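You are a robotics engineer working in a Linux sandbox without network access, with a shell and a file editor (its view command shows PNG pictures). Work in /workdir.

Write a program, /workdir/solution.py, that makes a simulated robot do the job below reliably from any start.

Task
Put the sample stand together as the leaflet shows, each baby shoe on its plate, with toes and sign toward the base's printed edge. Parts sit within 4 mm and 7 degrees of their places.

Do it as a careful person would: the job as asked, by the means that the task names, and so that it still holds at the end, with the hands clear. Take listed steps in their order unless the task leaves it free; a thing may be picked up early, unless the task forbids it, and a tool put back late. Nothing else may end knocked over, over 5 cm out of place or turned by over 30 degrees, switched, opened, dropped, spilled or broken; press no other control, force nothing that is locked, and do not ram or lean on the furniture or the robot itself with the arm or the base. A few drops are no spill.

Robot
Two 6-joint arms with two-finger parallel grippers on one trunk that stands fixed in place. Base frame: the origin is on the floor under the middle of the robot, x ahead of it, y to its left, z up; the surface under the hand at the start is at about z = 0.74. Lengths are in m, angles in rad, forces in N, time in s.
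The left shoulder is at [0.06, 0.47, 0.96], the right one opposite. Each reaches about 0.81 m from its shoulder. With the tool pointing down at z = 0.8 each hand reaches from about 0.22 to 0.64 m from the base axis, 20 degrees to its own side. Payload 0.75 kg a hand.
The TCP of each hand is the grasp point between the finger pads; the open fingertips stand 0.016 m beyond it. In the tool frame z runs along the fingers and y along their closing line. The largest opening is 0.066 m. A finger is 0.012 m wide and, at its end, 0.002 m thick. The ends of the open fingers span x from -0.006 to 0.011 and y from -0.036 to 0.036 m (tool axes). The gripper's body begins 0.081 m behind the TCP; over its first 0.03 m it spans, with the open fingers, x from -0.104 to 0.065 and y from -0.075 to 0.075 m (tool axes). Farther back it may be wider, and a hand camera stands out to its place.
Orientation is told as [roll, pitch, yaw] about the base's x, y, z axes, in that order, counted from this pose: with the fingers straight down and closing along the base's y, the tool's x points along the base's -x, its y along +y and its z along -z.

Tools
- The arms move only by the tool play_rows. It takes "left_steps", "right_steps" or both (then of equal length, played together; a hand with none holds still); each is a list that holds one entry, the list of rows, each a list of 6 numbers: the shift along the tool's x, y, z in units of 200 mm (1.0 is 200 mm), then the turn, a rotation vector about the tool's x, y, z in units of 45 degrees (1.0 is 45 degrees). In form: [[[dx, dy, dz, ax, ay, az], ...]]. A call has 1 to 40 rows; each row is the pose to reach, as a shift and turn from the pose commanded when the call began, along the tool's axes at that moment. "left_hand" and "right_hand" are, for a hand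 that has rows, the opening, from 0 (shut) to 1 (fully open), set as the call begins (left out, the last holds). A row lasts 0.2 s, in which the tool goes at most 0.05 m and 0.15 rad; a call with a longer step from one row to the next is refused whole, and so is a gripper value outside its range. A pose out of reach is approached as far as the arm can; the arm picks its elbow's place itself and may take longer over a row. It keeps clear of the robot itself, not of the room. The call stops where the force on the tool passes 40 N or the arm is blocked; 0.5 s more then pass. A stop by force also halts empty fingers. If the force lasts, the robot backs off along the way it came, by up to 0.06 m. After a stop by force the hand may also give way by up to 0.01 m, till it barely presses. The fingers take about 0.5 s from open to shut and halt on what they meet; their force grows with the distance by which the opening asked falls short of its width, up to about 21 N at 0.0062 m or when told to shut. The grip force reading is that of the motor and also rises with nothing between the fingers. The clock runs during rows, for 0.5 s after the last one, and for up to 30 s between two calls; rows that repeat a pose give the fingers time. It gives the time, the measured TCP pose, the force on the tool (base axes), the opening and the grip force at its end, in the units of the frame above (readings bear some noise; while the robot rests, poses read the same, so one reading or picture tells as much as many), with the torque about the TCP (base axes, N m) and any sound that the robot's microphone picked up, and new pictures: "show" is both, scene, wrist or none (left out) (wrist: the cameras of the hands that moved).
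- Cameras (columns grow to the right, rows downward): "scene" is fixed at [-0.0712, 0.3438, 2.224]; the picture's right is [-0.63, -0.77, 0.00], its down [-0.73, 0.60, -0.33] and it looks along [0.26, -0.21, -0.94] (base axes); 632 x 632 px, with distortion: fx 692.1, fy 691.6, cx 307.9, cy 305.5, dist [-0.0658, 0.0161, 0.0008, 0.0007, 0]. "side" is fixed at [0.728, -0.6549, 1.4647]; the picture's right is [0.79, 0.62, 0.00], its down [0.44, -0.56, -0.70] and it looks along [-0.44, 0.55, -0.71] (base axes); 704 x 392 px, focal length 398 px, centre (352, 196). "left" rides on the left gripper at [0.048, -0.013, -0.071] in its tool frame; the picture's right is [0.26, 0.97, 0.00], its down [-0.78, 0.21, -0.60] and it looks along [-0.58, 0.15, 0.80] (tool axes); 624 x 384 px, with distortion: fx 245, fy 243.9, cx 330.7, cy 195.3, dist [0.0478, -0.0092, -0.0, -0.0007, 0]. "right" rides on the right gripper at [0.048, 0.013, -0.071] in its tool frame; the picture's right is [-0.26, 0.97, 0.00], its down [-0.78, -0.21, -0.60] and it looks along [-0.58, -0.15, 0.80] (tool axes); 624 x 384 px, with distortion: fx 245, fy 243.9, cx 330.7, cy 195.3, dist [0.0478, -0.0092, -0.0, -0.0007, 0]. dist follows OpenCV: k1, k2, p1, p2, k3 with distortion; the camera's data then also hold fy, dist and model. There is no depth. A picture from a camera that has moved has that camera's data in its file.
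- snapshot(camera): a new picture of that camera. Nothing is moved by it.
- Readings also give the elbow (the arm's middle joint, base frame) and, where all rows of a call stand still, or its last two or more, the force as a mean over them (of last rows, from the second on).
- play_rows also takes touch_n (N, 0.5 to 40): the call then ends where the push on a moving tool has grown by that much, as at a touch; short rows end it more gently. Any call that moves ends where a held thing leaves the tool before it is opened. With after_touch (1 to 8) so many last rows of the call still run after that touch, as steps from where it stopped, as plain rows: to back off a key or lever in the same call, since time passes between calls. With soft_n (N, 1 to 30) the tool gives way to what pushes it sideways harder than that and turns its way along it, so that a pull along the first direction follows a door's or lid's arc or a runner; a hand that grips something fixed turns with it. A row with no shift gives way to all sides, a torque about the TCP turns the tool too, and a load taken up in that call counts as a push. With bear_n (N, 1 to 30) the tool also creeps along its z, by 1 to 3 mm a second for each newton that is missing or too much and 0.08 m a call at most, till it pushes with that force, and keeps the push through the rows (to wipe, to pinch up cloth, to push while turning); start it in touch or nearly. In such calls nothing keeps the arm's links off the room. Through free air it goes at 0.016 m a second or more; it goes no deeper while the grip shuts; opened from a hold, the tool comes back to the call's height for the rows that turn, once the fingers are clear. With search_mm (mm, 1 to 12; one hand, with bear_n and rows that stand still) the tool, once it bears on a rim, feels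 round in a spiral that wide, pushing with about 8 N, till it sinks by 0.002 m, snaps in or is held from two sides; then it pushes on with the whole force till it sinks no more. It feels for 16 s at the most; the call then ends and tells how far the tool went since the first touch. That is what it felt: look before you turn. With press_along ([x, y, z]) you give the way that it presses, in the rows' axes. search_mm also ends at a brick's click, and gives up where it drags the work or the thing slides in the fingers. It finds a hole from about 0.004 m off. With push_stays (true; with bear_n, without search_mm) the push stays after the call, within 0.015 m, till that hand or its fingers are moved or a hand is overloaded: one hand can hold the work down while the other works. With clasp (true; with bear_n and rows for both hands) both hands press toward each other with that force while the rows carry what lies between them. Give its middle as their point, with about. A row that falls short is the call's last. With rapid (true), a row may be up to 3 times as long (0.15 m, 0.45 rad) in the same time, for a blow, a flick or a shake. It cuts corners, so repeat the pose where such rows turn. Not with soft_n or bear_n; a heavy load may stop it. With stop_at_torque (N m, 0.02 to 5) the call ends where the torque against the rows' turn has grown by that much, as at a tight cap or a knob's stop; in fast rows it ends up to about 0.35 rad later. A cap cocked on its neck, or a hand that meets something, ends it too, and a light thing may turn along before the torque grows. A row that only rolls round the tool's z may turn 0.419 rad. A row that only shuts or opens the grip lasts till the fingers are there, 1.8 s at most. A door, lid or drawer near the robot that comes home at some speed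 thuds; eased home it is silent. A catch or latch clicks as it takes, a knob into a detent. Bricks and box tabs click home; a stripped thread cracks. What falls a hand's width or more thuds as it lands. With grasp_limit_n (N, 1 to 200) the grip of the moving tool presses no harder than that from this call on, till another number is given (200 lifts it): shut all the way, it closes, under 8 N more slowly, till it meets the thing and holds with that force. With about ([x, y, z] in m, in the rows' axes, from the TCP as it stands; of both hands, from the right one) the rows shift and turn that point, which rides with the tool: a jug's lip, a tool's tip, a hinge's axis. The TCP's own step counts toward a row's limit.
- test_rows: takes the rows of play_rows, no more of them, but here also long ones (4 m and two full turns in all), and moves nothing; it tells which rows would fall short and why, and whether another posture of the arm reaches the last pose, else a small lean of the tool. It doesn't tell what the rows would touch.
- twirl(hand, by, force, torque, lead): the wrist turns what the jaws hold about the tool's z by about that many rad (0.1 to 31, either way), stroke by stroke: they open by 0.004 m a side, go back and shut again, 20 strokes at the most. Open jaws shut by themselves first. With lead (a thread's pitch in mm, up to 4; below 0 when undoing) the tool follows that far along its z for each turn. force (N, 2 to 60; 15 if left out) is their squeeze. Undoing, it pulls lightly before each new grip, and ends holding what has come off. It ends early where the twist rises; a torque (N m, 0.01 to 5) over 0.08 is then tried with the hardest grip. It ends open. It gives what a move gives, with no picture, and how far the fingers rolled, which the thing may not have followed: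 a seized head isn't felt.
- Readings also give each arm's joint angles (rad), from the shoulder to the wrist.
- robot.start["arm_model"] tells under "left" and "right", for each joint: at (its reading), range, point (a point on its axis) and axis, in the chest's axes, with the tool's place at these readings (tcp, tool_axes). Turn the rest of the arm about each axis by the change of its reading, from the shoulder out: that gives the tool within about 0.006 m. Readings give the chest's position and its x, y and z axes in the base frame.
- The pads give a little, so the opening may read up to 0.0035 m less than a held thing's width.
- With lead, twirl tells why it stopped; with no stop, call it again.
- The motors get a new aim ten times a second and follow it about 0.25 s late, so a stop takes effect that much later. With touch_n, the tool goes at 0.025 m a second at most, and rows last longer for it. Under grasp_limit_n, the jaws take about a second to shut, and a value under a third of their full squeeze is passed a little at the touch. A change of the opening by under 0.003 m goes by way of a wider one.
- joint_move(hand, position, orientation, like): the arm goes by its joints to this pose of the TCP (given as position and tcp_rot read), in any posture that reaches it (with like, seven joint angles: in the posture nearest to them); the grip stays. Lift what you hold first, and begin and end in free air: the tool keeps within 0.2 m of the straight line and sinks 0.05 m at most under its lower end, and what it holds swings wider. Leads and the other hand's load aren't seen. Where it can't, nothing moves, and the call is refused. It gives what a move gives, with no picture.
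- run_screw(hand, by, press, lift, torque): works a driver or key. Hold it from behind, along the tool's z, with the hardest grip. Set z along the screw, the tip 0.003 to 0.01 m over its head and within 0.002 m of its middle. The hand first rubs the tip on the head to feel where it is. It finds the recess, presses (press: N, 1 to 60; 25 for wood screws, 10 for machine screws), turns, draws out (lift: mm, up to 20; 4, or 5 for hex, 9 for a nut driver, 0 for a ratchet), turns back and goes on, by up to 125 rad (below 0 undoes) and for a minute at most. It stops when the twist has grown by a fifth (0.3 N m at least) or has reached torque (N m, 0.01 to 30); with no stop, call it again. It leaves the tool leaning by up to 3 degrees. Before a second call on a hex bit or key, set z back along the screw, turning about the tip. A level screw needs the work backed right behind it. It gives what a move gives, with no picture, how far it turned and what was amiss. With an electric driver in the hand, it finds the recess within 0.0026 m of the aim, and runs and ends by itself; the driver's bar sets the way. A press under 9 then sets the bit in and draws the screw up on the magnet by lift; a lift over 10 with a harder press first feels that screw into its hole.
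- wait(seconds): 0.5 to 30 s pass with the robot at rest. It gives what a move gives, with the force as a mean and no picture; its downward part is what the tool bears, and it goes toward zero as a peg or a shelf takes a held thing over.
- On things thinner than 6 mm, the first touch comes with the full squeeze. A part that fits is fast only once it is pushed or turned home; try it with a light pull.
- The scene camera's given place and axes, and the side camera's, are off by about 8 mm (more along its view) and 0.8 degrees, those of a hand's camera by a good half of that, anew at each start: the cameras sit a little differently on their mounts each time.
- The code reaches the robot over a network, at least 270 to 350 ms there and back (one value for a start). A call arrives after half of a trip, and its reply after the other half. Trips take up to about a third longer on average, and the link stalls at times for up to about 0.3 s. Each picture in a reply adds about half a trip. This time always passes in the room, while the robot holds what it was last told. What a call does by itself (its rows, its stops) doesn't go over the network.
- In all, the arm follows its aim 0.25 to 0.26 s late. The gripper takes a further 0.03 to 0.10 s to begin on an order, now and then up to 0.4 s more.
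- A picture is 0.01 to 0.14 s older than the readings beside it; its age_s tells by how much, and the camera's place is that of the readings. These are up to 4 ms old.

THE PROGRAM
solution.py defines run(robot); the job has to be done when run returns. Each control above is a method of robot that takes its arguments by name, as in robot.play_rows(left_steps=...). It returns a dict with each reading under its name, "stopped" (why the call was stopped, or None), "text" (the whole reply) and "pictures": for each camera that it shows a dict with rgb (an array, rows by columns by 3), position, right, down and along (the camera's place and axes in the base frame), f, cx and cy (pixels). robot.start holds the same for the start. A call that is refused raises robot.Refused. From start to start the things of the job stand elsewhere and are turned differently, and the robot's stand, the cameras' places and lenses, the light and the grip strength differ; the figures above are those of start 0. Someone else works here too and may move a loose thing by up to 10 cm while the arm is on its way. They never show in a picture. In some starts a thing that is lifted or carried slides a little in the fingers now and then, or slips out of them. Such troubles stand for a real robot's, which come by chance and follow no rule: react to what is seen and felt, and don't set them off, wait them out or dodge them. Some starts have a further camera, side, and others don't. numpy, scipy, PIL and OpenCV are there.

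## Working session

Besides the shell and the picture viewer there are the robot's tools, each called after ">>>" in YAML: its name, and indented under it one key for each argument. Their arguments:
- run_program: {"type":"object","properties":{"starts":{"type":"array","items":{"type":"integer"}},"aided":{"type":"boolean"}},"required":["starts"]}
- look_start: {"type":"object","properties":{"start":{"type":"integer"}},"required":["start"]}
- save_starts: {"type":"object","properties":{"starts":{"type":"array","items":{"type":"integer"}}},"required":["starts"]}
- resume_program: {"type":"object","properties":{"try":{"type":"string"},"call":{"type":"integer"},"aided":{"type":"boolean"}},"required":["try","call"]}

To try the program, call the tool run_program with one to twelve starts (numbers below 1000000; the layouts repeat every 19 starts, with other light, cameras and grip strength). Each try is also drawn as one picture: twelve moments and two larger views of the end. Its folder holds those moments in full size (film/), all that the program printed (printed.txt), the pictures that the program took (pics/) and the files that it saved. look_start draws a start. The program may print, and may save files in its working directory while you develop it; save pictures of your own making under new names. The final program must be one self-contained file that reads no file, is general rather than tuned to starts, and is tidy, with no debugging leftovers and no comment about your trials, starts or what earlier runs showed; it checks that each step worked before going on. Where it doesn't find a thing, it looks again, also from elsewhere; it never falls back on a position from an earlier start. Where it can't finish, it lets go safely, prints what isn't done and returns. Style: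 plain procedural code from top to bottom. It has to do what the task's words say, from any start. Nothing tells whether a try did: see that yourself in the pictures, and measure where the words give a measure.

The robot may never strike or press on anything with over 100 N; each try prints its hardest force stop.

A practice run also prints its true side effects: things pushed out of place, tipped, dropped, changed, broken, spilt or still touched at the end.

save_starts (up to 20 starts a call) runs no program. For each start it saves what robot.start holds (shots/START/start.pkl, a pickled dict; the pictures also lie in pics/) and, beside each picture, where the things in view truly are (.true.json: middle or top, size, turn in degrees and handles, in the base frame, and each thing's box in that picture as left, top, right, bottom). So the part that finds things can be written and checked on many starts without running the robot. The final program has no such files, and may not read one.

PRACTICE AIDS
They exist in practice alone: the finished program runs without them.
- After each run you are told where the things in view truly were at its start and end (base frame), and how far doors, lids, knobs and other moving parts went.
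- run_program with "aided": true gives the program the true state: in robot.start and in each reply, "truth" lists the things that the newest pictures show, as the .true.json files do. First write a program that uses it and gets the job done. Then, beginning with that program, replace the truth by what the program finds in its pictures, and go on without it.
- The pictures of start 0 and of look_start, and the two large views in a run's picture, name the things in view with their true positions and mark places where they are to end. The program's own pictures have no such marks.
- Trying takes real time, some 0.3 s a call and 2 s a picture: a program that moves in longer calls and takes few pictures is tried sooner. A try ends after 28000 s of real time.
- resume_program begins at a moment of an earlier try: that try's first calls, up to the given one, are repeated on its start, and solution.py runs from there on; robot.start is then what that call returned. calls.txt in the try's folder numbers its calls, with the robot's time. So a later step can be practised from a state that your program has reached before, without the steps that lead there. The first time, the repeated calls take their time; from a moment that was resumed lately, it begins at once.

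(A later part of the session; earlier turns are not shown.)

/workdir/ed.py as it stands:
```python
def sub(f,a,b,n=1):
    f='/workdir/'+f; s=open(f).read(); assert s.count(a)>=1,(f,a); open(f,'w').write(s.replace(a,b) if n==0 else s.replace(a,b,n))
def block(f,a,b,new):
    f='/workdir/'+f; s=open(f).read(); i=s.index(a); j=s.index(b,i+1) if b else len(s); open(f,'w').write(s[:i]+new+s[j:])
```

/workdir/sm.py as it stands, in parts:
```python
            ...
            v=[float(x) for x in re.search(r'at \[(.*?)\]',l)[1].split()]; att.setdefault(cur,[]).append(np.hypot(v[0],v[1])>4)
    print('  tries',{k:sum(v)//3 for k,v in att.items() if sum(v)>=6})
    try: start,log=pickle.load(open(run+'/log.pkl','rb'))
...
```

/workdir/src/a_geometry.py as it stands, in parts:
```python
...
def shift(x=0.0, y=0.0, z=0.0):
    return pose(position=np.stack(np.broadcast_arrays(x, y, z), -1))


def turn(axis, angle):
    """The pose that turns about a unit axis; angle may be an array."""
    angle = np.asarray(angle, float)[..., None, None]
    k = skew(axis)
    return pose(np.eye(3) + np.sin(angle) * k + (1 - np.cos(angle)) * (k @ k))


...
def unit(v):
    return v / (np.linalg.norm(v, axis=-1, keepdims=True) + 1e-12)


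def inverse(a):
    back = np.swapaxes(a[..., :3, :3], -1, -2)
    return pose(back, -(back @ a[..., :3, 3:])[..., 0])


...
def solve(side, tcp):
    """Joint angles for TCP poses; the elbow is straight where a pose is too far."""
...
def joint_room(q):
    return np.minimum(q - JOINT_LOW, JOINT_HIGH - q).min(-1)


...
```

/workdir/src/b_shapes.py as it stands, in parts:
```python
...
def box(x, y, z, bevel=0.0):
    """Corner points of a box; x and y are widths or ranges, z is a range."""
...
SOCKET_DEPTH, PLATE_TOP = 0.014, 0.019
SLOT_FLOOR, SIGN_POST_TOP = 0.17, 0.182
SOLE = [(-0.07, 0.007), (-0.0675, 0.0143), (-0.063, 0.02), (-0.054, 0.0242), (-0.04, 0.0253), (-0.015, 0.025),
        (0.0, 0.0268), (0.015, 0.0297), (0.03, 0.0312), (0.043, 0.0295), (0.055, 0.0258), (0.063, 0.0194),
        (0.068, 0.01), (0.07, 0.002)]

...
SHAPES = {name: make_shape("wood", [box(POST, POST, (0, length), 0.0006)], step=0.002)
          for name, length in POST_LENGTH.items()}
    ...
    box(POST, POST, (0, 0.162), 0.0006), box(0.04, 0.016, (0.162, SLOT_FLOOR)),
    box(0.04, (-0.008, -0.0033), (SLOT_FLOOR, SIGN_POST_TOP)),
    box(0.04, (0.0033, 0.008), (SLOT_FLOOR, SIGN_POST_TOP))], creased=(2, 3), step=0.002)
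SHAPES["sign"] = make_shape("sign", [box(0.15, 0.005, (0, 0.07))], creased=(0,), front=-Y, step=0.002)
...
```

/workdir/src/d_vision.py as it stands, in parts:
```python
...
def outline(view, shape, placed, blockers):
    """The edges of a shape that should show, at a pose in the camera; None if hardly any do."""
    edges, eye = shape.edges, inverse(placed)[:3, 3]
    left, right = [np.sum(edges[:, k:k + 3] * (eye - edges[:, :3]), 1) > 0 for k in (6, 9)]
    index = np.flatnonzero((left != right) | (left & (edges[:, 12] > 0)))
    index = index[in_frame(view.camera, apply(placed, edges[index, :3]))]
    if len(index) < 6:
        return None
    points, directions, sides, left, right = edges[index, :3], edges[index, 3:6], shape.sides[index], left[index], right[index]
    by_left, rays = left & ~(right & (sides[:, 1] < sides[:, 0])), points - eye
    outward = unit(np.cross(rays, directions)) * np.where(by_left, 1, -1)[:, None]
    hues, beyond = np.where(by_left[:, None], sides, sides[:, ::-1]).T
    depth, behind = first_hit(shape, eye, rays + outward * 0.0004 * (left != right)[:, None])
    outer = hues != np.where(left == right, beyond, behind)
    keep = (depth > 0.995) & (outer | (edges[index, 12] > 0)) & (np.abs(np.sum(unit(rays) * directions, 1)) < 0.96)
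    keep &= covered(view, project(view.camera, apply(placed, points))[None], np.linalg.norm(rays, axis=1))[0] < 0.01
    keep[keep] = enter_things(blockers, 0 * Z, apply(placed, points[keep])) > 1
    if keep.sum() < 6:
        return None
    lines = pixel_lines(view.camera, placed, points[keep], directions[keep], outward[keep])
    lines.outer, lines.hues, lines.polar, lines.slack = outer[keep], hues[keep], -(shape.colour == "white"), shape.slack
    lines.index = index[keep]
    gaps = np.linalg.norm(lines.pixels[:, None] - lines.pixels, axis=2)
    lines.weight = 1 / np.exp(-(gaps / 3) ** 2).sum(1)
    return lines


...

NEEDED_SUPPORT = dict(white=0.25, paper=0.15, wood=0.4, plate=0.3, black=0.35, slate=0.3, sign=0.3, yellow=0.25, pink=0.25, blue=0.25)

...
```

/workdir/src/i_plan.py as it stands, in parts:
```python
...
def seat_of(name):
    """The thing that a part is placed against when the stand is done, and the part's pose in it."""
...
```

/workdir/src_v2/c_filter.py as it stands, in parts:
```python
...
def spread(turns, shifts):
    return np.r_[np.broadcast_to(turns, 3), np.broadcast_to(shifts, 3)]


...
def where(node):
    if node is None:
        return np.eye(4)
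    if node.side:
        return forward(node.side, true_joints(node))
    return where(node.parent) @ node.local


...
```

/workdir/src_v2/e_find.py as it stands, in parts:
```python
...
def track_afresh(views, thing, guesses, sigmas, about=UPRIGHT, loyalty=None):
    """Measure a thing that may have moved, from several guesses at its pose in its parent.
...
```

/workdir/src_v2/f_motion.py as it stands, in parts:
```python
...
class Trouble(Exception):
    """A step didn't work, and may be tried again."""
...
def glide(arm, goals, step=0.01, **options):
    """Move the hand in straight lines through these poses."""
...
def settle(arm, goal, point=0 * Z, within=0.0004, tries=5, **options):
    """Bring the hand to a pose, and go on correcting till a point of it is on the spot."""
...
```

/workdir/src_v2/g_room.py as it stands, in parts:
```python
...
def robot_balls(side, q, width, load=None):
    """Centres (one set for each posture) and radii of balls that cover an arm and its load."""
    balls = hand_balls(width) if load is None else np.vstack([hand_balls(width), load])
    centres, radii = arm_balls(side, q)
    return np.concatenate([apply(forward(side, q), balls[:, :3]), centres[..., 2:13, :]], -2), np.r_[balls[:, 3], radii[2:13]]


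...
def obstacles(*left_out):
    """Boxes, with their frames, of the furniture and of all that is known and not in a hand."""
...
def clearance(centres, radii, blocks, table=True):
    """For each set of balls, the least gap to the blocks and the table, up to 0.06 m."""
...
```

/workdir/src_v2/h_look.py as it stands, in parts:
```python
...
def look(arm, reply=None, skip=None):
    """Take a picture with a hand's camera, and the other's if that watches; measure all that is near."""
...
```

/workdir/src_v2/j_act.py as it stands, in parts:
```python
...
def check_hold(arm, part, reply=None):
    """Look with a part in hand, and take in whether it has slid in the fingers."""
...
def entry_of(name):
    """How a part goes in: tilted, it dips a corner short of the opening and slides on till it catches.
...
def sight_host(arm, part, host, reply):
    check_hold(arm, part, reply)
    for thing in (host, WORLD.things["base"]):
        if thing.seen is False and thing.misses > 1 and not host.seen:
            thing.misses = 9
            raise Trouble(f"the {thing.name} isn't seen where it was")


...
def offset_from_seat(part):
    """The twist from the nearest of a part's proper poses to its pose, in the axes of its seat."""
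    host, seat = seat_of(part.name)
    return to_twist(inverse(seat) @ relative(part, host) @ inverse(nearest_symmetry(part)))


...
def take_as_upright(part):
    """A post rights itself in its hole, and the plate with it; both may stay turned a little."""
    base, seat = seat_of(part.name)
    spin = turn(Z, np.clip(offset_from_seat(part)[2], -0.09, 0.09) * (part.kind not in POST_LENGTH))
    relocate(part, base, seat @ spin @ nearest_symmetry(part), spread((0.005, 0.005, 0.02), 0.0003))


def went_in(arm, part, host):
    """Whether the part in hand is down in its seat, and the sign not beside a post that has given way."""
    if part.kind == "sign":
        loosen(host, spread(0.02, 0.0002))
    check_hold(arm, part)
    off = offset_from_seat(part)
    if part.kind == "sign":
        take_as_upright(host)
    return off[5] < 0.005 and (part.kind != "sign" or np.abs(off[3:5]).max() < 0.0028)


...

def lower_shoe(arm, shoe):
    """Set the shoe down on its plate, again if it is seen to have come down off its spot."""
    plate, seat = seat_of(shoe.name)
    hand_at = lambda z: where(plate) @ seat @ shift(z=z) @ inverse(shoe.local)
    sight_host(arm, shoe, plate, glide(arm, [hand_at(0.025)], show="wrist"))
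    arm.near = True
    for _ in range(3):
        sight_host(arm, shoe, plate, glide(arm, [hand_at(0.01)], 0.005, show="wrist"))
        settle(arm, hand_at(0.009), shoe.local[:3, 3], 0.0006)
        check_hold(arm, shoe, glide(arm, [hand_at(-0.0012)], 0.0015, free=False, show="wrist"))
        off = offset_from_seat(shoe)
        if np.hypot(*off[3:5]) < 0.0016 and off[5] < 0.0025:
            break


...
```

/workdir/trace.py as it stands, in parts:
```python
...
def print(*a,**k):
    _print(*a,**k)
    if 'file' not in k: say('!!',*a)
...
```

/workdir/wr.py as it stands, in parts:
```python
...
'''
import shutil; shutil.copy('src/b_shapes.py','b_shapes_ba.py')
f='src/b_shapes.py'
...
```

```bash
cd /workdir; cat > e2.py <<'EOF'
from ed import *
sub('src/b_shapes.py','''    box(0.04, (-0.008, -0.0033), (SLOT_FLOOR, SIGN_POST_TOP)),
    box(0.04, (0.0033, 0.008), (SLOT_FLOOR, SIGN_POST_TOP))], creased=(2, 3), step=0.002)''','''    SLOT_WALL, SLOT_WALL * (1, -1, 1)], creased=(2, 3), step=0.002)''')
sub('src/b_shapes.py','''SLOT_FLOOR, SIGN_POST_TOP = 0.17, 0.182
''','''SLOT_FLOOR, SIGN_POST_TOP = 0.17, 0.182
SLOT_WALL = np.array([(x, y, z) for x in (-0.02, 0.02) for y, z in (
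    (0.003, SLOT_FLOOR), (0.008, SLOT_FLOOR), (0.008, SIGN_POST_TOP), (0.0042, SIGN_POST_TOP), (0.003, 0.1808))])
''')
sub('src/d_vision.py','''    lines.index = index[keep]
''','')
sub('src/d_vision.py','yellow=0.25, pink=0.25, blue=0.25','yellow=0.33, pink=0.33, blue=0.33')
block('src/j_act.py','def went_in(','def lower_shoe(','''def beside_slot(arm, sign, post):
    """Whether the sign has come down beside its post, which has given way."""
    leans = post.local @ shift(z=0.01) @ turn(X, (-0.042, 0.042)) @ shift(z=-0.01)
    track_afresh(look(arm, skip=post), post, leans, spread(0.005, 0.0002), loyalty=0.1)
    off = offset_from_seat(sign)
    take_as_upright(post)
    return abs(off[4]) > 0.005 or off[5] < -0.003


def insert(arm, part, symmetry):
    """Work the part in hand into its hole, socket or slot, and push it home."""
    (host, seat), entry = seat_of(part.name), entry_of(part.name)
    mouth = lambda: where(host) @ seat @ shift(z=entry.depth)
    foot = lambda: (inverse(mouth()) @ where(part) @ inverse(symmetry))[:3, 3]
    foot_in_hand = lambda: (part.local @ inverse(symmetry))[:3, 3]

    def hand_at(way, along, z, tilt=1.0, spin=0.0):
        lean = turn(unit(np.cross(Z, (*way, 0))), entry.tilt * tilt) @ turn(Z, spin)
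        return mouth() @ shift(*np.multiply(way, along), z) @ lean @ symmetry @ inverse(part.local)

    def feel_for_opening(way, short, past):
        """Touch down; then slide with hardly any weight, since friction would hold the part, and press."""
        glide(arm, [hand_at(way, short, -0.0015)], 0.001, free=False)
        sunk, along = max(foot()[2] - 0.0012, -0.002), np.full(2, past + 0.0008)
        for spin in (0, 0.03, -0.03):
            glide(arm, [hand_at(way, along, foot()[2] - 0.0006, spin=spin)], 0.0007, free=False)
            glide(arm, [hand_at(way, past - 0.0007, -0.004, spin=spin)], 0.001, free=False)
            if foot()[2] < min(sunk, -0.0007):
                return True
            along = along + np.clip(0.7 * (past - foot()[:2] * way), 0, 0.002)
        return False

    def push_home(way):
        for _ in range(6):
            was = foot()[2]
            glide(arm, [hand_at(way, 0, max(was - 0.006, -entry.depth - 0.0025), 0)], 0.002, free=False)
            if foot()[2] > was - 0.001:
                break
        return foot()[2] < 0.005 - entry.depth

    for attempt in range(4):
        q = solve(arm.side, np.array([hand_at(way, 0, 0) for way in entry.ways]))
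        gaps = clearance(*robot_balls(arm.side, q, arm.width), obstacles())
        ease = np.minimum(joint_room(q) / 0.15, 1) + np.minimum(gaps / 0.012, 1)
        ease[(attempt + part.troubles) % len(q)] += 0.3
        way, wider = entry.ways[ease.argmax()], 0.0004 * attempt
        short, past, over = -entry.short - wider, entry.past + wider, entry.dip + 0.003
        sight_host(arm, part, host, glide(arm, [hand_at(way, short, over + 0.006)], show="wrist"))
        arm.near = True
        sight_host(arm, part, host, glide(arm, [hand_at(way, short, over)], show="wrist"))
        settle(arm, hand_at(way, short, over), foot_in_hand(), 0.0005)
        if feel_for_opening(way, short, past):
            glide(arm, [hand_at(way, past / 3, -0.006, 0.3), hand_at(way, 0, -0.0075, 0)], 0.0015, free=False)
            if part.kind == "sign":
                check_hold(arm, part)
                settle(arm, hand_at(way, 0, -0.009, 0), foot_in_hand(), 0.0007, 3, free=False)
            home = push_home(way)
            if part.kind == "plate":
                check_hold(arm, part)
                home = foot()[2] < 0.003 - entry.depth or push_home(way)
            if home and not (part.kind == "sign" and beside_slot(arm, part, host)):
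                return
        glide(arm, [shift(z=over + 0.004 - foot()[2]) @ where(arm)], 0.003)
    raise Trouble(f"the {part.name} doesn't go in")


''')
sub('sm.py',"""            if np.linalg.norm(d)>2.2 or abs(dy)>3 or t['tilt']>1: o+=f" {name} {d} y{dy:.0f} t{t['tilt']};\"""","""            if np.linalg.norm(d)>2.2 or abs(dy)>3 or t['tilt']>1 or 'baby' in name or 'purple' in name: o+=f" {name[:6]} ({d[0]:.0f},{d[1]:.0f},{d[2]:.0f})y{dy:.0f}t{t['tilt']};\"""")
sub('sm.py',"""    print('  tries',{k:sum(v)//3 for k,v in att.items() if sum(v)>=6})""","""    print('  rounds',{k:int(sum(v)) for k,v in att.items() if sum(v)>=5})""")
EOF
python3 e2.py; python3 -c "
exec(open('ld.py').read()); print(len(SHAPES['sign post'].edges))"
```

```text
914
```

>>> run_program:
  starts: [0,1,5,6,7,9,10,13]
  aided: true

```text
start 0: the program ran to its end; ended at 1393 s after 459 calls; force stops 0; side effects: none; picture: runs/020_start0/film.png
truly, at the start (base frame, m): stand base middle [0.457, 0.142, 0.752], turned -100.0 degrees; short post middle [0.396, 0.504, 0.767], turned -14.0 degrees; shoe plate middle [0.298, 0.606, 0.752], turned -144.0 degrees; yellow baby shoe middle [0.348, -0.195, 0.773], turned -107.0 degrees; medium post middle [0.495, 0.392, 0.787], turned -87.0 degrees; shoe plate middle [0.288, 0.455, 0.752], turned 99.0 degrees; pink baby shoe middle [0.338, -0.377, 0.773], turned 91.0 degrees; long post middle [0.489, 0.492, 0.802], turned -87.0 degrees; shoe plate middle [0.319, 0.364, 0.752], turned -88.0 degrees; light blue baby shoe middle [0.301, -0.084, 0.773], turned -78.0 degrees; sign post middle [0.467, 0.349, 0.831], turned -179.0 degrees; purple sign middle [0.491, -0.133, 0.781], turned -107.0 degrees; shoe strap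 middle [0.355, -0.197, 0.79], turned to -0.0 degrees (shut 0.0, open 110.0); shoe strap middle [0.309, -0.083, 0.79], turned to -0.0 degrees (shut 0.0, open 110.0); shoe strap middle [0.331, -0.377, 0.79], turned to -0.0 degrees (shut 0.0, open 110.0); sign block middle [0.491, -0.133, 0.749], turned -107.0 degrees
truly, at the end (base frame, m): stand base middle [0.457, 0.142, 0.752], turned -100.0 degrees; short post middle [0.45, 0.245, 0.773], turned -10.0 degrees; shoe plate middle [0.434, 0.146, 0.829], turned 79.0 degrees; yellow baby shoe middle [0.455, 0.245, 0.84], turned 80.0 degrees; medium post middle [0.433, 0.146, 0.788], turned -100.0 degrees; shoe plate middle [0.452, 0.245, 0.799], turned 80.0 degrees; pink baby shoe middle [0.437, 0.146, 0.87], turned 79.0 degrees; long post middle [0.415, 0.048, 0.803], turned 80.0 degrees; shoe plate middle [0.416, 0.048, 0.859], turned 80.0 degrees; light blue baby shoe middle [0.419, 0.048, 0.899], turned 79.0 degrees; sign post middle [0.538, 0.127, 0.837], turned -101.0 degrees; purple sign middle [0.538, 0.127, 0.951], turned -100.0 degrees; post rack middle [0.49, 0.467, 0.75], turned -87.0 degrees; shoe strap middle [0.447, 0.246, 0.856], turned to -0.0 degrees (shut 0.0, open 110.0)
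truly, parts that move: shoe strap turns from 0 (shut) to 110 (open) degrees: -0 at the start, -0 to -0 on the way, -0 at the end; shoe strap turns from 0 (shut) to 110 (open) degrees: -0 at the start, -0 to -0 on the way, -0 at the end; shoe strap turns from 0 (shut) to 110 (open) degrees: -0 at the start, -0 to -0 on the way, -0 at the end; shoe strap turns from 0 (shut) to 110 (open) degrees: -0 at the start, -0 to -0 on the way, -0 at the end; shoe strap turns from 0 (shut) to 110 (open) degrees: -0 at the start, -0 to -0 on the way, -0 at the end; shoe strap turns from 0 (shut) to 110 (open) degrees: -0 at the start, -0 to -0 on the way, -0 at the end; shoe strap turns from 0 (shut) to 110 (open) degrees: -0 at the start, -0 to -0 on the way, -0 at the end; shoe strap turns from 0 (shut) to 110 (open) degrees: -0 at the start, -0 to -0 on the way, -0 at the end
the stand is put together

start 1: the program ran to its end; ended at 1328 s after 462 calls; force stops 0; side effects: none; picture: runs/020_start1/film.png
truly, at the start (base frame, m): stand base middle [0.339, 0.203, 0.752], turned -93.0 degrees; short post middle [0.504, 0.296, 0.767], turned 8.0 degrees; shoe plate middle [0.282, 0.609, 0.752], turned -74.0 degrees; yellow baby shoe middle [0.359, -0.108, 0.773], turned 55.0 degrees; medium post middle [0.582, 0.389, 0.787], turned -84.0 degrees; shoe plate middle [0.317, 0.507, 0.752], turned -94.0 degrees; pink baby shoe middle [0.374, -0.323, 0.773], turned 95.0 degrees; long post middle [0.571, 0.489, 0.802], turned -84.0 degrees; shoe plate middle [0.39, 0.409, 0.752], turned -89.0 degrees; light blue baby shoe middle [0.54, 0.053, 0.773], turned 1.0 degrees; sign post middle [0.422, 0.721, 0.831], turned -135.0 degrees; purple sign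 middle [0.519, -0.102, 0.781], turned -123.0 degrees; shoe strap middle [0.353, -0.104, 0.79], turned to -0.0 degrees (shut 0.0, open 110.0); shoe strap middle [0.366, -0.324, 0.79], turned to -0.0 degrees (shut 0.0, open 110.0); sign block middle [0.519, -0.102, 0.749], turned -123.0 degrees; shoe strap middle [0.54, 0.061, 0.79], turned to -0.0 degrees (shut 0.0, open 110.0)
truly, at the end (base frame, m): stand base middle [0.35, 0.106, 0.752], turned -91.0 degrees; short post middle [0.328, 0.206, 0.773], turned 89.0 degrees; shoe plate middle [0.324, 0.007, 0.859], turned 89.0 degrees; yellow baby shoe middle [0.332, 0.207, 0.839], turned 88.0 degrees; medium post middle [0.326, 0.107, 0.788], turned 177.0 degrees; shoe plate middle [0.326, 0.107, 0.829], turned 86.0 degrees; pink baby shoe middle [0.33, 0.105, 0.869], turned 88.0 degrees; long post middle [0.323, 0.007, 0.803], turned 179.0 degrees; shoe plate middle [0.329, 0.207, 0.799], turned 89.0 degrees; light blue baby shoe middle [0.327, 0.007, 0.899], turned 89.0 degrees; sign post middle [0.433, 0.104, 0.837], turned 89.0 degrees; purple sign middle [0.433, 0.104, 0.951], turned -91.0 degrees; shoe strap middle [0.325, 0.208, 0.856], turned to -0.0 degrees (shut 0.0, open 110.0); post rack middle [0.573, 0.464, 0.75], turned -83.0 degrees
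truly, parts that move: shoe strap turns from 0 (shut) to 110 (open) degrees: -0 at the start, -0 to -0 on the way, -0 at the end; shoe strap turns from 0 (shut) to 110 (open) degrees: -0 at the start, -0 to -0 on the way, -0 at the end; shoe strap turns from 0 (shut) to 110 (open) degrees: -0 at the start, -0 to -0 on the way, -0 at the end; shoe strap turns from 0 (shut) to 110 (open) degrees: -0 at the start, -0 to -0 on the way, -0 at the end; shoe strap turns from 0 (shut) to 110 (open) degrees: -0 at the start, -0 to -0 on the way, -0 at the end; shoe strap turns from 0 (shut) to 110 (open) degrees: -0 at the start, -0 to -0 on the way, -0 at the end; shoe strap turns from 0 (shut) to 110 (open) degrees: -0 at the start, -0 to -0 on the way, -0 at the end; shoe strap turns from 0 (shut) to 110 (open) degrees: -0 at the start, -0 to -0 on the way, -0 at the end
short post: the base isn't seen where it was
the stand is put together

start 5: the program ran to its end; ended at 1215 s after 407 calls; force stops 0; side effects: none; picture: runs/020_start5/film.png
truly, at the start (base frame, m): stand base middle [0.337, 0.136, 0.752], turned -93.0 degrees; short post middle [0.506, 0.298, 0.767], turned -82.0 degrees; shoe plate middle [0.377, 0.597, 0.752], turned 2.0 degrees; yellow baby shoe middle [0.263, -0.165, 0.773], turned -86.0 degrees; medium post middle [0.504, 0.395, 0.787], turned -90.0 degrees; shoe plate middle [0.595, 0.264, 0.752], turned -173.0 degrees; pink baby shoe middle [0.384, -0.337, 0.773], turned -169.0 degrees; long post middle [0.503, 0.495, 0.802], turned -90.0 degrees; shoe plate middle [0.275, 0.397, 0.752], turned -103.0 degrees; light blue baby shoe middle [0.305, -0.069, 0.773], turned -89.0 degrees; sign post middle [0.428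, 0.485, 0.831], turned -93.0 degrees; purple sign middle [0.493, -0.123, 0.781], turned -103.0 degrees; shoe strap middle [0.271, -0.164, 0.79], turned to -0.0 degrees (shut 0.0, open 110.0); shoe strap middle [0.386, -0.344, 0.79], turned to -0.0 degrees (shut 0.0, open 110.0); shoe strap middle [0.312, -0.069, 0.79], turned to -0.0 degrees (shut 0.0, open 110.0); sign block middle [0.493, -0.123, 0.749], turned -103.0 degrees
truly, at the end (base frame, m): stand base middle [0.337, 0.136, 0.752], turned -93.0 degrees; short post middle [0.317, 0.237, 0.773], turned 177.0 degrees; shoe plate middle [0.313, 0.137, 0.829], turned 88.0 degrees; yellow baby shoe middle [0.322, 0.237, 0.839], turned 87.0 degrees; medium post middle [0.313, 0.137, 0.788], turned 88.0 degrees; shoe plate middle [0.318, 0.237, 0.799], turned 87.0 degrees; pink baby shoe middle [0.317, 0.138, 0.869], turned 87.0 degrees; long post middle [0.308, 0.037, 0.803], turned 177.0 degrees; shoe plate middle [0.309, 0.037, 0.859], turned 87.0 degrees; light blue baby shoe middle [0.313, 0.037, 0.9], turned 87.0 degrees; sign post middle [0.419, 0.132, 0.837], turned 88.0 degrees; purple sign middle [0.419, 0.133, 0.951], turned -93.0 degrees; shoe strap middle [0.315, 0.237, 0.856], turned to -0.0 degrees (shut 0.0, open 110.0); post rack middle [0.503, 0.47, 0.75], turned -90.0 degrees
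truly, parts that move: shoe strap turns from 0 (shut) to 110 (open) degrees: -0 at the start, -0 to -0 on the way, -0 at the end; shoe strap turns from 0 (shut) to 110 (open) degrees: -0 at the start, -0 to -0 on the way, -0 at the end; shoe strap turns from 0 (shut) to 110 (open) degrees: -0 at the start, -0 to -0 on the way, -0 at the end; shoe strap turns from 0 (shut) to 110 (open) degrees: -0 at the start, -0 to -0 on the way, -0 at the end; shoe strap turns from 0 (shut) to 110 (open) degrees: -0 at the start, -0 to -0 on the way, -0 at the end; shoe strap turns from 0 (shut) to 110 (open) degrees: -0 at the start, -0 to -0 on the way, -0 at the end; shoe strap turns from 0 (shut) to 110 (open) degrees: -0 at the start, -0 to -0 on the way, -0 at the end; shoe strap turns from 0 (shut) to 110 (open) degrees: -0 at the start, -0 to -0 on the way, -0 at the end
blue shoe: the blue shoe isn't seen where it was
the stand is put together

start 6: the program ran to its end; ended at 1243 s after 443 calls; force stops 0; side effects: none; picture: runs/020_start6/film.png
truly, at the start (base frame, m): stand base middle [0.439, 0.109, 0.752], turned -2.0 degrees; short post middle [0.42, 0.512, 0.767], turned 58.0 degrees; shoe plate middle [0.272, 0.633, 0.752], turned -10.0 degrees; yellow baby shoe middle [0.301, -0.178, 0.773], turned -83.0 degrees; medium post middle [0.649, 0.341, 0.787], turned -59.0 degrees; shoe plate middle [0.269, 0.452, 0.752], turned -98.0 degrees; pink baby shoe middle [0.344, -0.307, 0.773], turned -72.0 degrees; long post middle [0.597, 0.426, 0.802], turned -59.0 degrees; shoe plate middle [0.27, 0.278, 0.752], turned 85.0 degrees; light blue baby shoe middle [0.294, -0.07, 0.773], turned -81.0 degrees; sign post middle [0.505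, 0.606, 0.831], turned 101.0 degrees; purple sign middle [0.511, -0.161, 0.781], turned -109.0 degrees; shoe strap middle [0.351, -0.305, 0.79], turned to -0.0 degrees (shut 0.0, open 110.0); shoe strap middle [0.302, -0.069, 0.79], turned to -0.0 degrees (shut 0.0, open 110.0); shoe strap middle [0.309, -0.177, 0.79], turned to -0.0 degrees (shut 0.0, open 110.0); sign block middle [0.511, -0.161, 0.749], turned -109.0 degrees
truly, at the end (base frame, m): stand base middle [0.439, 0.109, 0.752], turned -2.0 degrees; short post middle [0.339, 0.087, 0.773], turned 88.0 degrees; shoe plate middle [0.438, 0.085, 0.829], turned -179.0 degrees; yellow baby shoe middle [0.339, 0.091, 0.839], turned 178.0 degrees; medium post middle [0.439, 0.084, 0.788], turned -91.0 degrees; shoe plate middle [0.339, 0.088, 0.799], turned 178.0 degrees; pink baby shoe middle [0.437, 0.089, 0.87], turned 179.0 degrees; long post middle [0.539, 0.081, 0.803], turned -92.0 degrees; shoe plate middle [0.538, 0.082, 0.859], turned 179.0 degrees; light blue baby shoe middle [0.538, 0.086, 0.899], turned 179.0 degrees; sign post middle [0.442, 0.191, 0.837], turned 178.0 degrees; purple sign middle [0.443, 0.191, 0.951], turned -1.0 degrees
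truly, parts that move: shoe strap turns from 0 (shut) to 110 (open) degrees: -0 at the start, -0 to -0 on the way, -0 at the end; shoe strap turns from 0 (shut) to 110 (open) degrees: -0 at the start, -0 to -0 on the way, -0 at the end; shoe strap turns from 0 (shut) to 110 (open) degrees: -0 at the start, -0 to -0 on the way, -0 at the end; shoe strap turns from 0 (shut) to 110 (open) degrees: -0 at the start, -0 to -0 on the way, -0 at the end; shoe strap turns from 0 (shut) to 110 (open) degrees: 0.1 at the start, 0.1 to 0.1 on the way, 0.1 at the end; shoe strap turns from 0 (shut) to 110 (open) degrees: 0.1 at the start, 0.1 to 0.1 on the way, 0.1 at the end; shoe strap turns from 0 (shut) to 110 (open) degrees: 0.1 at the start, 0.1 to 0.1 on the way, 0.1 at the end; shoe strap turns from 0 (shut) to 110 (open) degrees: 0.1 at the start, 0.1 to 0.1 on the way, 0.1 at the end
the stand is put together

start 7: the program ran to its end; ended at 786 s after 252 calls; force stops 0; side effects: stand plate is still touched; picture: runs/020_start7/film.png
truly, at the start (base frame, m): stand base middle [0.53, 0.14, 0.752], turned 97.0 degrees; short post middle [0.451, 0.388, 0.767], turned 42.0 degrees; shoe plate middle [0.359, 0.494, 0.752], turned -57.0 degrees; yellow baby shoe middle [0.345, -0.163, 0.773], turned 85.0 degrees; medium post middle [0.532, 0.352, 0.787], turned -89.0 degrees; shoe plate middle [0.372, 0.671, 0.752], turned -90.0 degrees; pink baby shoe middle [0.416, -0.333, 0.773], turned -94.0 degrees; long post middle [0.529, 0.452, 0.802], turned -89.0 degrees; shoe plate middle [0.329, 0.138, 0.752], turned -180.0 degrees; light blue baby shoe middle [0.311, -0.06, 0.773], turned -92.0 degrees; sign post middle [0.733, 0.409,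 0.831], turned -29.0 degrees; purple sign middle [0.572, -0.145, 0.781], turned -74.0 degrees; shoe strap middle [0.424, -0.333, 0.79], turned to -0.0 degrees (shut 0.0, open 110.0); shoe strap middle [0.338, -0.162, 0.79], turned to -0.0 degrees (shut 0.0, open 110.0); shoe strap middle [0.318, -0.06, 0.79], turned to -0.0 degrees (shut 0.0, open 110.0); sign block middle [0.572, -0.145, 0.749], turned -74.0 degrees
truly, at the end (base frame, m): stand base middle [0.53, 0.14, 0.752], turned 97.0 degrees; short post middle [0.568, 0.044, 0.773], turned -83.0 degrees; shoe plate middle [0.359, 0.494, 0.752], turned -57.0 degrees; yellow baby shoe middle [0.345, -0.163, 0.773], turned 85.0 degrees; medium post middle [0.555, 0.143, 0.788], turned -173.0 degrees; shoe plate middle [0.557, 0.149, 0.856], turned -82.0 degrees; pink baby shoe middle [0.416, -0.333, 0.773], turned -94.0 degrees; long post middle [0.542, 0.243, 0.803], turned 97.0 degrees; shoe plate middle [0.567, 0.044, 0.799], turned -83.0 degrees; light blue baby shoe middle [0.311, -0.06, 0.773], turned -92.0 degrees; sign post middle [0.449, 0.13, 0.837], turned -83.0 degrees; purple sign middle [0.572, -0.145, 0.781], turned -74.0 degrees; shoe strap middle [0.318, -0.06, 0.79], turned to -0.0 degrees (shut 0.0, open 110.0); sign block middle [0.572, -0.145, 0.749], turned -74.0 degrees; shoe strap middle [0.338, -0.162, 0.79], turned to -0.0 degrees (shut 0.0, open 110.0); leaflet middle [0.788, -0.033, 0.873], turned -85.0 degrees
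truly, parts that move: shoe strap turns from 0 (shut) to 110 (open) degrees: -0 at the start, -0 to -0 on the way, -0 at the end; shoe strap turns from 0 (shut) to 110 (open) degrees: -0 at the start, -0 to -0 on the way, -0 at the end; shoe strap turns from 0 (shut) to 110 (open) degrees: -0 at the start, -0 to -0 on the way, -0 at the end; shoe strap turns from 0 (shut) to 110 (open) degrees: -0 at the start, -0 to -0 on the way, -0 at the end
low plate: the low plate isn't seen where it was
middle plate: the left hand can't reach
stopped: the left hand can't reach
the hands may not be clear: the left hand can't reach
not in place: middle plate, high plate, yellow shoe, pink shoe, blue shoe, sign

start 9: the program ran to its end; ended at 1463 s after 486 calls; force stops 0; side effects: none; picture: runs/020_start9/film.png
truly, at the start (base frame, m): stand base middle [0.462, 0.238, 0.752], turned -94.0 degrees; short post middle [0.464, 0.625, 0.767], turned -83.0 degrees; shoe plate middle [0.382, 0.772, 0.752], turned 121.0 degrees; yellow baby shoe middle [0.389, -0.09, 0.773], turned -102.0 degrees; medium post middle [0.61, 0.504, 0.787], turned -91.0 degrees; shoe plate middle [0.739, 0.57, 0.752], turned -16.0 degrees; pink baby shoe middle [0.478, -0.257, 0.773], turned 136.0 degrees; long post middle [0.611, 0.604, 0.802], turned -91.0 degrees; shoe plate middle [0.424, 0.475, 0.752], turned -82.0 degrees; light blue baby shoe middle [0.383, 0.022, 0.773], turned -84.0 degrees; sign post middle [0.41, 0.558, 0.831], turned -143.0 degrees; purple sign middle [0.55, -0.047, 0.781], turned -116.0 degrees; shoe strap middle [0.391, 0.023, 0.79], turned to -0.0 degrees (shut 0.0, open 110.0); shoe strap middle [0.397, -0.092, 0.79], turned to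 -0.0 degrees (shut 0.0, open 110.0); shoe strap middle [0.472, -0.262, 0.79], turned to -0.0 degrees (shut 0.0, open 110.0); sign block middle [0.55, -0.047, 0.749], turned -116.0 degrees
truly, at the end (base frame, m): stand base middle [0.468, 0.233, 0.752], turned -97.0 degrees; short post middle [0.457, 0.336, 0.773], turned -97.0 degrees; shoe plate middle [0.445, 0.236, 0.829], turned 83.0 degrees; yellow baby shoe middle [0.461, 0.336, 0.839], turned 83.0 degrees; medium post middle [0.444, 0.236, 0.788], turned 83.0 degrees; shoe plate middle [0.431, 0.137, 0.859], turned 83.0 degrees; pink baby shoe middle [0.448, 0.236, 0.869], turned 82.0 degrees; long post middle [0.431, 0.137, 0.803], turned 83.0 degrees; shoe plate middle [0.457, 0.336, 0.799], turned 83.0 degrees; light blue baby shoe middle [0.435, 0.138, 0.899], turned 82.0 degrees; sign post middle [0.549, 0.223, 0.837], turned -97.0 degrees; purple sign middle [0.549, 0.222, 0.951], turned -97.0 degrees; shoe strap middle [0.454, 0.337, 0.856], turned to -0.0 degrees (shut 0.0, open 110.0); shoe strap middle [0.441, 0.237, 0.886], turned to -0.0 degrees (shut 0.0, open 110.0)
truly, parts that move: shoe strap turns from 0 (shut) to 110 (open) degrees: -0 at the start, -0 to -0 on the way, -0 at the end; shoe strap turns from 0 (shut) to 110 (open) degrees: -0 at the start, -0 to -0 on the way, -0 at the end; shoe strap turns from 0 (shut) to 110 (open) degrees: -0 at the start, -0 to -0 on the way, -0 at the end; shoe strap turns from 0 (shut) to 110 (open) degrees: -0 at the start, -0 to -0 on the way, -0 at the end; shoe strap turns from 0 (shut) to 110 (open) degrees: -0 at the start, -0 to -0 on the way, -0 at the end; shoe strap turns from 0 (shut) to 110 (open) degrees: -0 at the start, -0 to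 -0 on the way, -0 at the end; shoe strap turns from 0 (shut) to 110 (open) degrees: -0 at the start, -0 to -0 on the way, -0 at the end; shoe strap turns from 0 (shut) to 110 (open) degrees: -0 at the start, -0 to -0 on the way, -0 at the end
sign post: the sign post isn't in its place
sign post: the left hand has missed the sign post
high plate: the high plate isn't seen where it was
the stand is put together

start 10: the program ran to its end; ended at 1745 s after 632 calls; force stops 1, the hardest at 40 N; side effects: none; picture: runs/020_start10/film.png
truly, at the start (base frame, m): stand base middle [0.35, 0.14, 0.752], turned -108.0 degrees; short post middle [0.53, 0.512, 0.767], turned 157.0 degrees; shoe plate middle [0.386, 0.672, 0.752], turned -127.0 degrees; yellow baby shoe middle [0.316, -0.161, 0.773], turned -72.0 degrees; medium post middle [0.585, 0.28, 0.787], turned -101.0 degrees; shoe plate middle [0.303, 0.512, 0.752], turned 23.0 degrees; pink baby shoe middle [0.374, -0.346, 0.773], turned -177.0 degrees; long post middle [0.603, 0.378, 0.802], turned -101.0 degrees; shoe plate middle [0.309, 0.376, 0.752], turned -100.0 degrees; light blue baby shoe middle [0.554, 0.03, 0.773], turned 9.0 degrees; sign post middle [0.472, 0.351, 0.831], turned 98.0 degrees; purple sign middle [0.52, -0.18, 0.781], turned -84.0 degrees; shoe strap middle [0.323, -0.159, 0.79], turned to -0.0 degrees (shut 0.0, open 110.0); shoe strap middle [0.374, -0.353, 0.79], turned to -0.0 degrees (shut 0.0, open 110.0); sign block middle [0.52, -0.18, 0.749], turned -84.0 degrees; shoe strap middle [0.553, 0.037, 0.79], turned to -0.0 degrees (shut 0.0, open 110.0)
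truly, at the end (base frame, m): stand base middle [0.35, 0.14, 0.752], turned -109.0 degrees; short post middle [0.358, 0.242, 0.773], turned -19.0 degrees; shoe plate middle [0.28, 0.168, 0.778], turned 77.0 degrees; yellow baby shoe middle [0.316, -0.161, 0.773], turned -72.0 degrees; medium post middle [0.303, 0.084, 0.772], turned -139.0 degrees; shoe plate middle [0.359, 0.242, 0.799], turned 72.0 degrees; pink baby shoe middle [0.374, -0.346, 0.773], turned -177.0 degrees; long post middle [0.369, 0.133, 0.787], turned 71.0 degrees; shoe plate middle [0.309, 0.376, 0.752], turned -100.0 degrees; light blue baby shoe middle [0.554, 0.03, 0.773], turned 9.0 degrees; sign post middle [0.431, 0.113, 0.837], turned -109.0 degrees; purple sign middle [0.52, -0.18, 0.781], turned -84.0 degrees; shoe strap middle [0.374, -0.353, 0.79], turned to -0.0 degrees (shut 0.0, open 110.0)
truly, parts that move: shoe strap turns from 0 (shut) to 110 (open) degrees: -0 at the start, -0 to -0 on the way, -0 at the end; shoe strap turns from 0 (shut) to 110 (open) degrees: -0 at the start, -0 to -0 on the way, -0 at the end; shoe strap turns from 0 (shut) to 110 (open) degrees: -0 at the start, -0 to -0 on the way, -0 at the end; shoe strap turns from 0 (shut) to 110 (open) degrees: -0 at the start, -0 to -0 on the way, -0 at the end
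medium post: the medium post isn't in its place
medium post: the medium post isn't seen where it was
medium post: the medium post isn't in its place
long post: the long post isn't seen where it was
middle plate: the left hand was stopped: stopped in row 34 (left hand): the force on the tool passed its limit at 40 N (the readings are from after the stop); the commanded pose is now the measured one
middle plate: the left hand can't reach
middle plate: the middle plate isn't seen where it was
middle plate: the middle plate isn't seen where it was
middle plate: the middle plate isn't seen where it was
middle plate: the middle plate isn't seen where it was
stopped: the middle plate won't come to its place
not in place: middle plate, high plate, yellow shoe, pink shoe, blue shoe, sign

start 13: the program ran to its end; ended at 1180 s after 409 calls; force stops 0; side effects: none; picture: runs/020_start13/film.png
truly, at the start (base frame, m): stand base middle [0.499, 0.201, 0.752], turned 10.0 degrees; short post middle [0.279, 0.275, 0.767], turned 82.0 degrees; shoe plate middle [0.373, 0.678, 0.752], turned 127.0 degrees; yellow baby shoe middle [0.41, -0.058, 0.773], turned -83.0 degrees; medium post middle [0.624, 0.402, 0.787], turned -55.0 degrees; shoe plate middle [0.313, 0.518, 0.752], turned -95.0 degrees; pink baby shoe middle [0.486, -0.253, 0.773], turned 177.0 degrees; long post middle [0.567, 0.484, 0.802], turned -55.0 degrees; shoe plate middle [0.401, 0.423, 0.752], turned -97.0 degrees; light blue baby shoe middle [0.409, 0.029, 0.773], turned -89.0 degrees; sign post middle [0.526, 0.643, 0.831], turned -24.0 degrees; purple sign middle [0.541, -0.02, 0.781], turned -116.0 degrees; shoe strap middle [0.417, -0.057, 0.79], turned to -0.0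 degrees (shut 0.0, open 110.0); shoe strap middle [0.416, 0.029, 0.79], turned to -0.0 degrees (shut 0.0, open 110.0); shoe strap middle [0.485, -0.261, 0.79], turned to -0.0 degrees (shut 0.0, open 110.0); sign block middle [0.541, -0.02, 0.749], turned -116.0 degrees
truly, at the end (base frame, m): stand base middle [0.499, 0.201, 0.752], turned 10.0 degrees; short post middle [0.405, 0.159, 0.773], turned -170.0 degrees; shoe plate middle [0.405, 0.16, 0.799], turned -170.0 degrees; yellow baby shoe middle [0.403, 0.164, 0.839], turned -170.0 degrees; medium post middle [0.503, 0.177, 0.788], turned -80.0 degrees; shoe plate middle [0.601, 0.194, 0.859], turned -170.0 degrees; pink baby shoe middle [0.501, 0.179, 0.869], turned -169.0 degrees; long post middle [0.602, 0.193, 0.803], turned -80.0 degrees; shoe plate middle [0.502, 0.177, 0.829], turned -169.0 degrees; light blue baby shoe middle [0.601, 0.198, 0.899], turned -170.0 degrees; sign post middle [0.485, 0.282, 0.837], turned 10.0 degrees; purple sign middle [0.485, 0.281, 0.951], turned 9.0 degrees
truly, parts that move: shoe strap turns from 0 (shut) to 110 (open) degrees: -0 at the start, -0 to -0 on the way, -0 at the end; shoe strap turns from 0 (shut) to 110 (open) degrees: -0 at the start, -0 to -0 on the way, -0 at the end; shoe strap turns from 0 (shut) to 110 (open) degrees: -0 at the start, -0 to -0 on the way, -0 at the end; shoe strap turns from 0 (shut) to 110 (open) degrees: -0 at the start, -0 to -0 on the way, -0 at the end; shoe strap turns from 0 (shut) to 110 (open) degrees: -0 at the start, -0 to -0 on the way, -0 at the end; shoe strap turns from 0 (shut) to 110 (open) degrees: -0 at the start, -0 to -0 on the way, -0 at the end; shoe strap turns from 0 (shut) to 110 (open) degrees: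 -0 at the start, -0 to -0 on the way, -0 at the end; shoe strap turns from 0 (shut) to 110 (open) degrees: -0 at the start, -0 to -0 on the way, -0 at the end
the stand is put together
```

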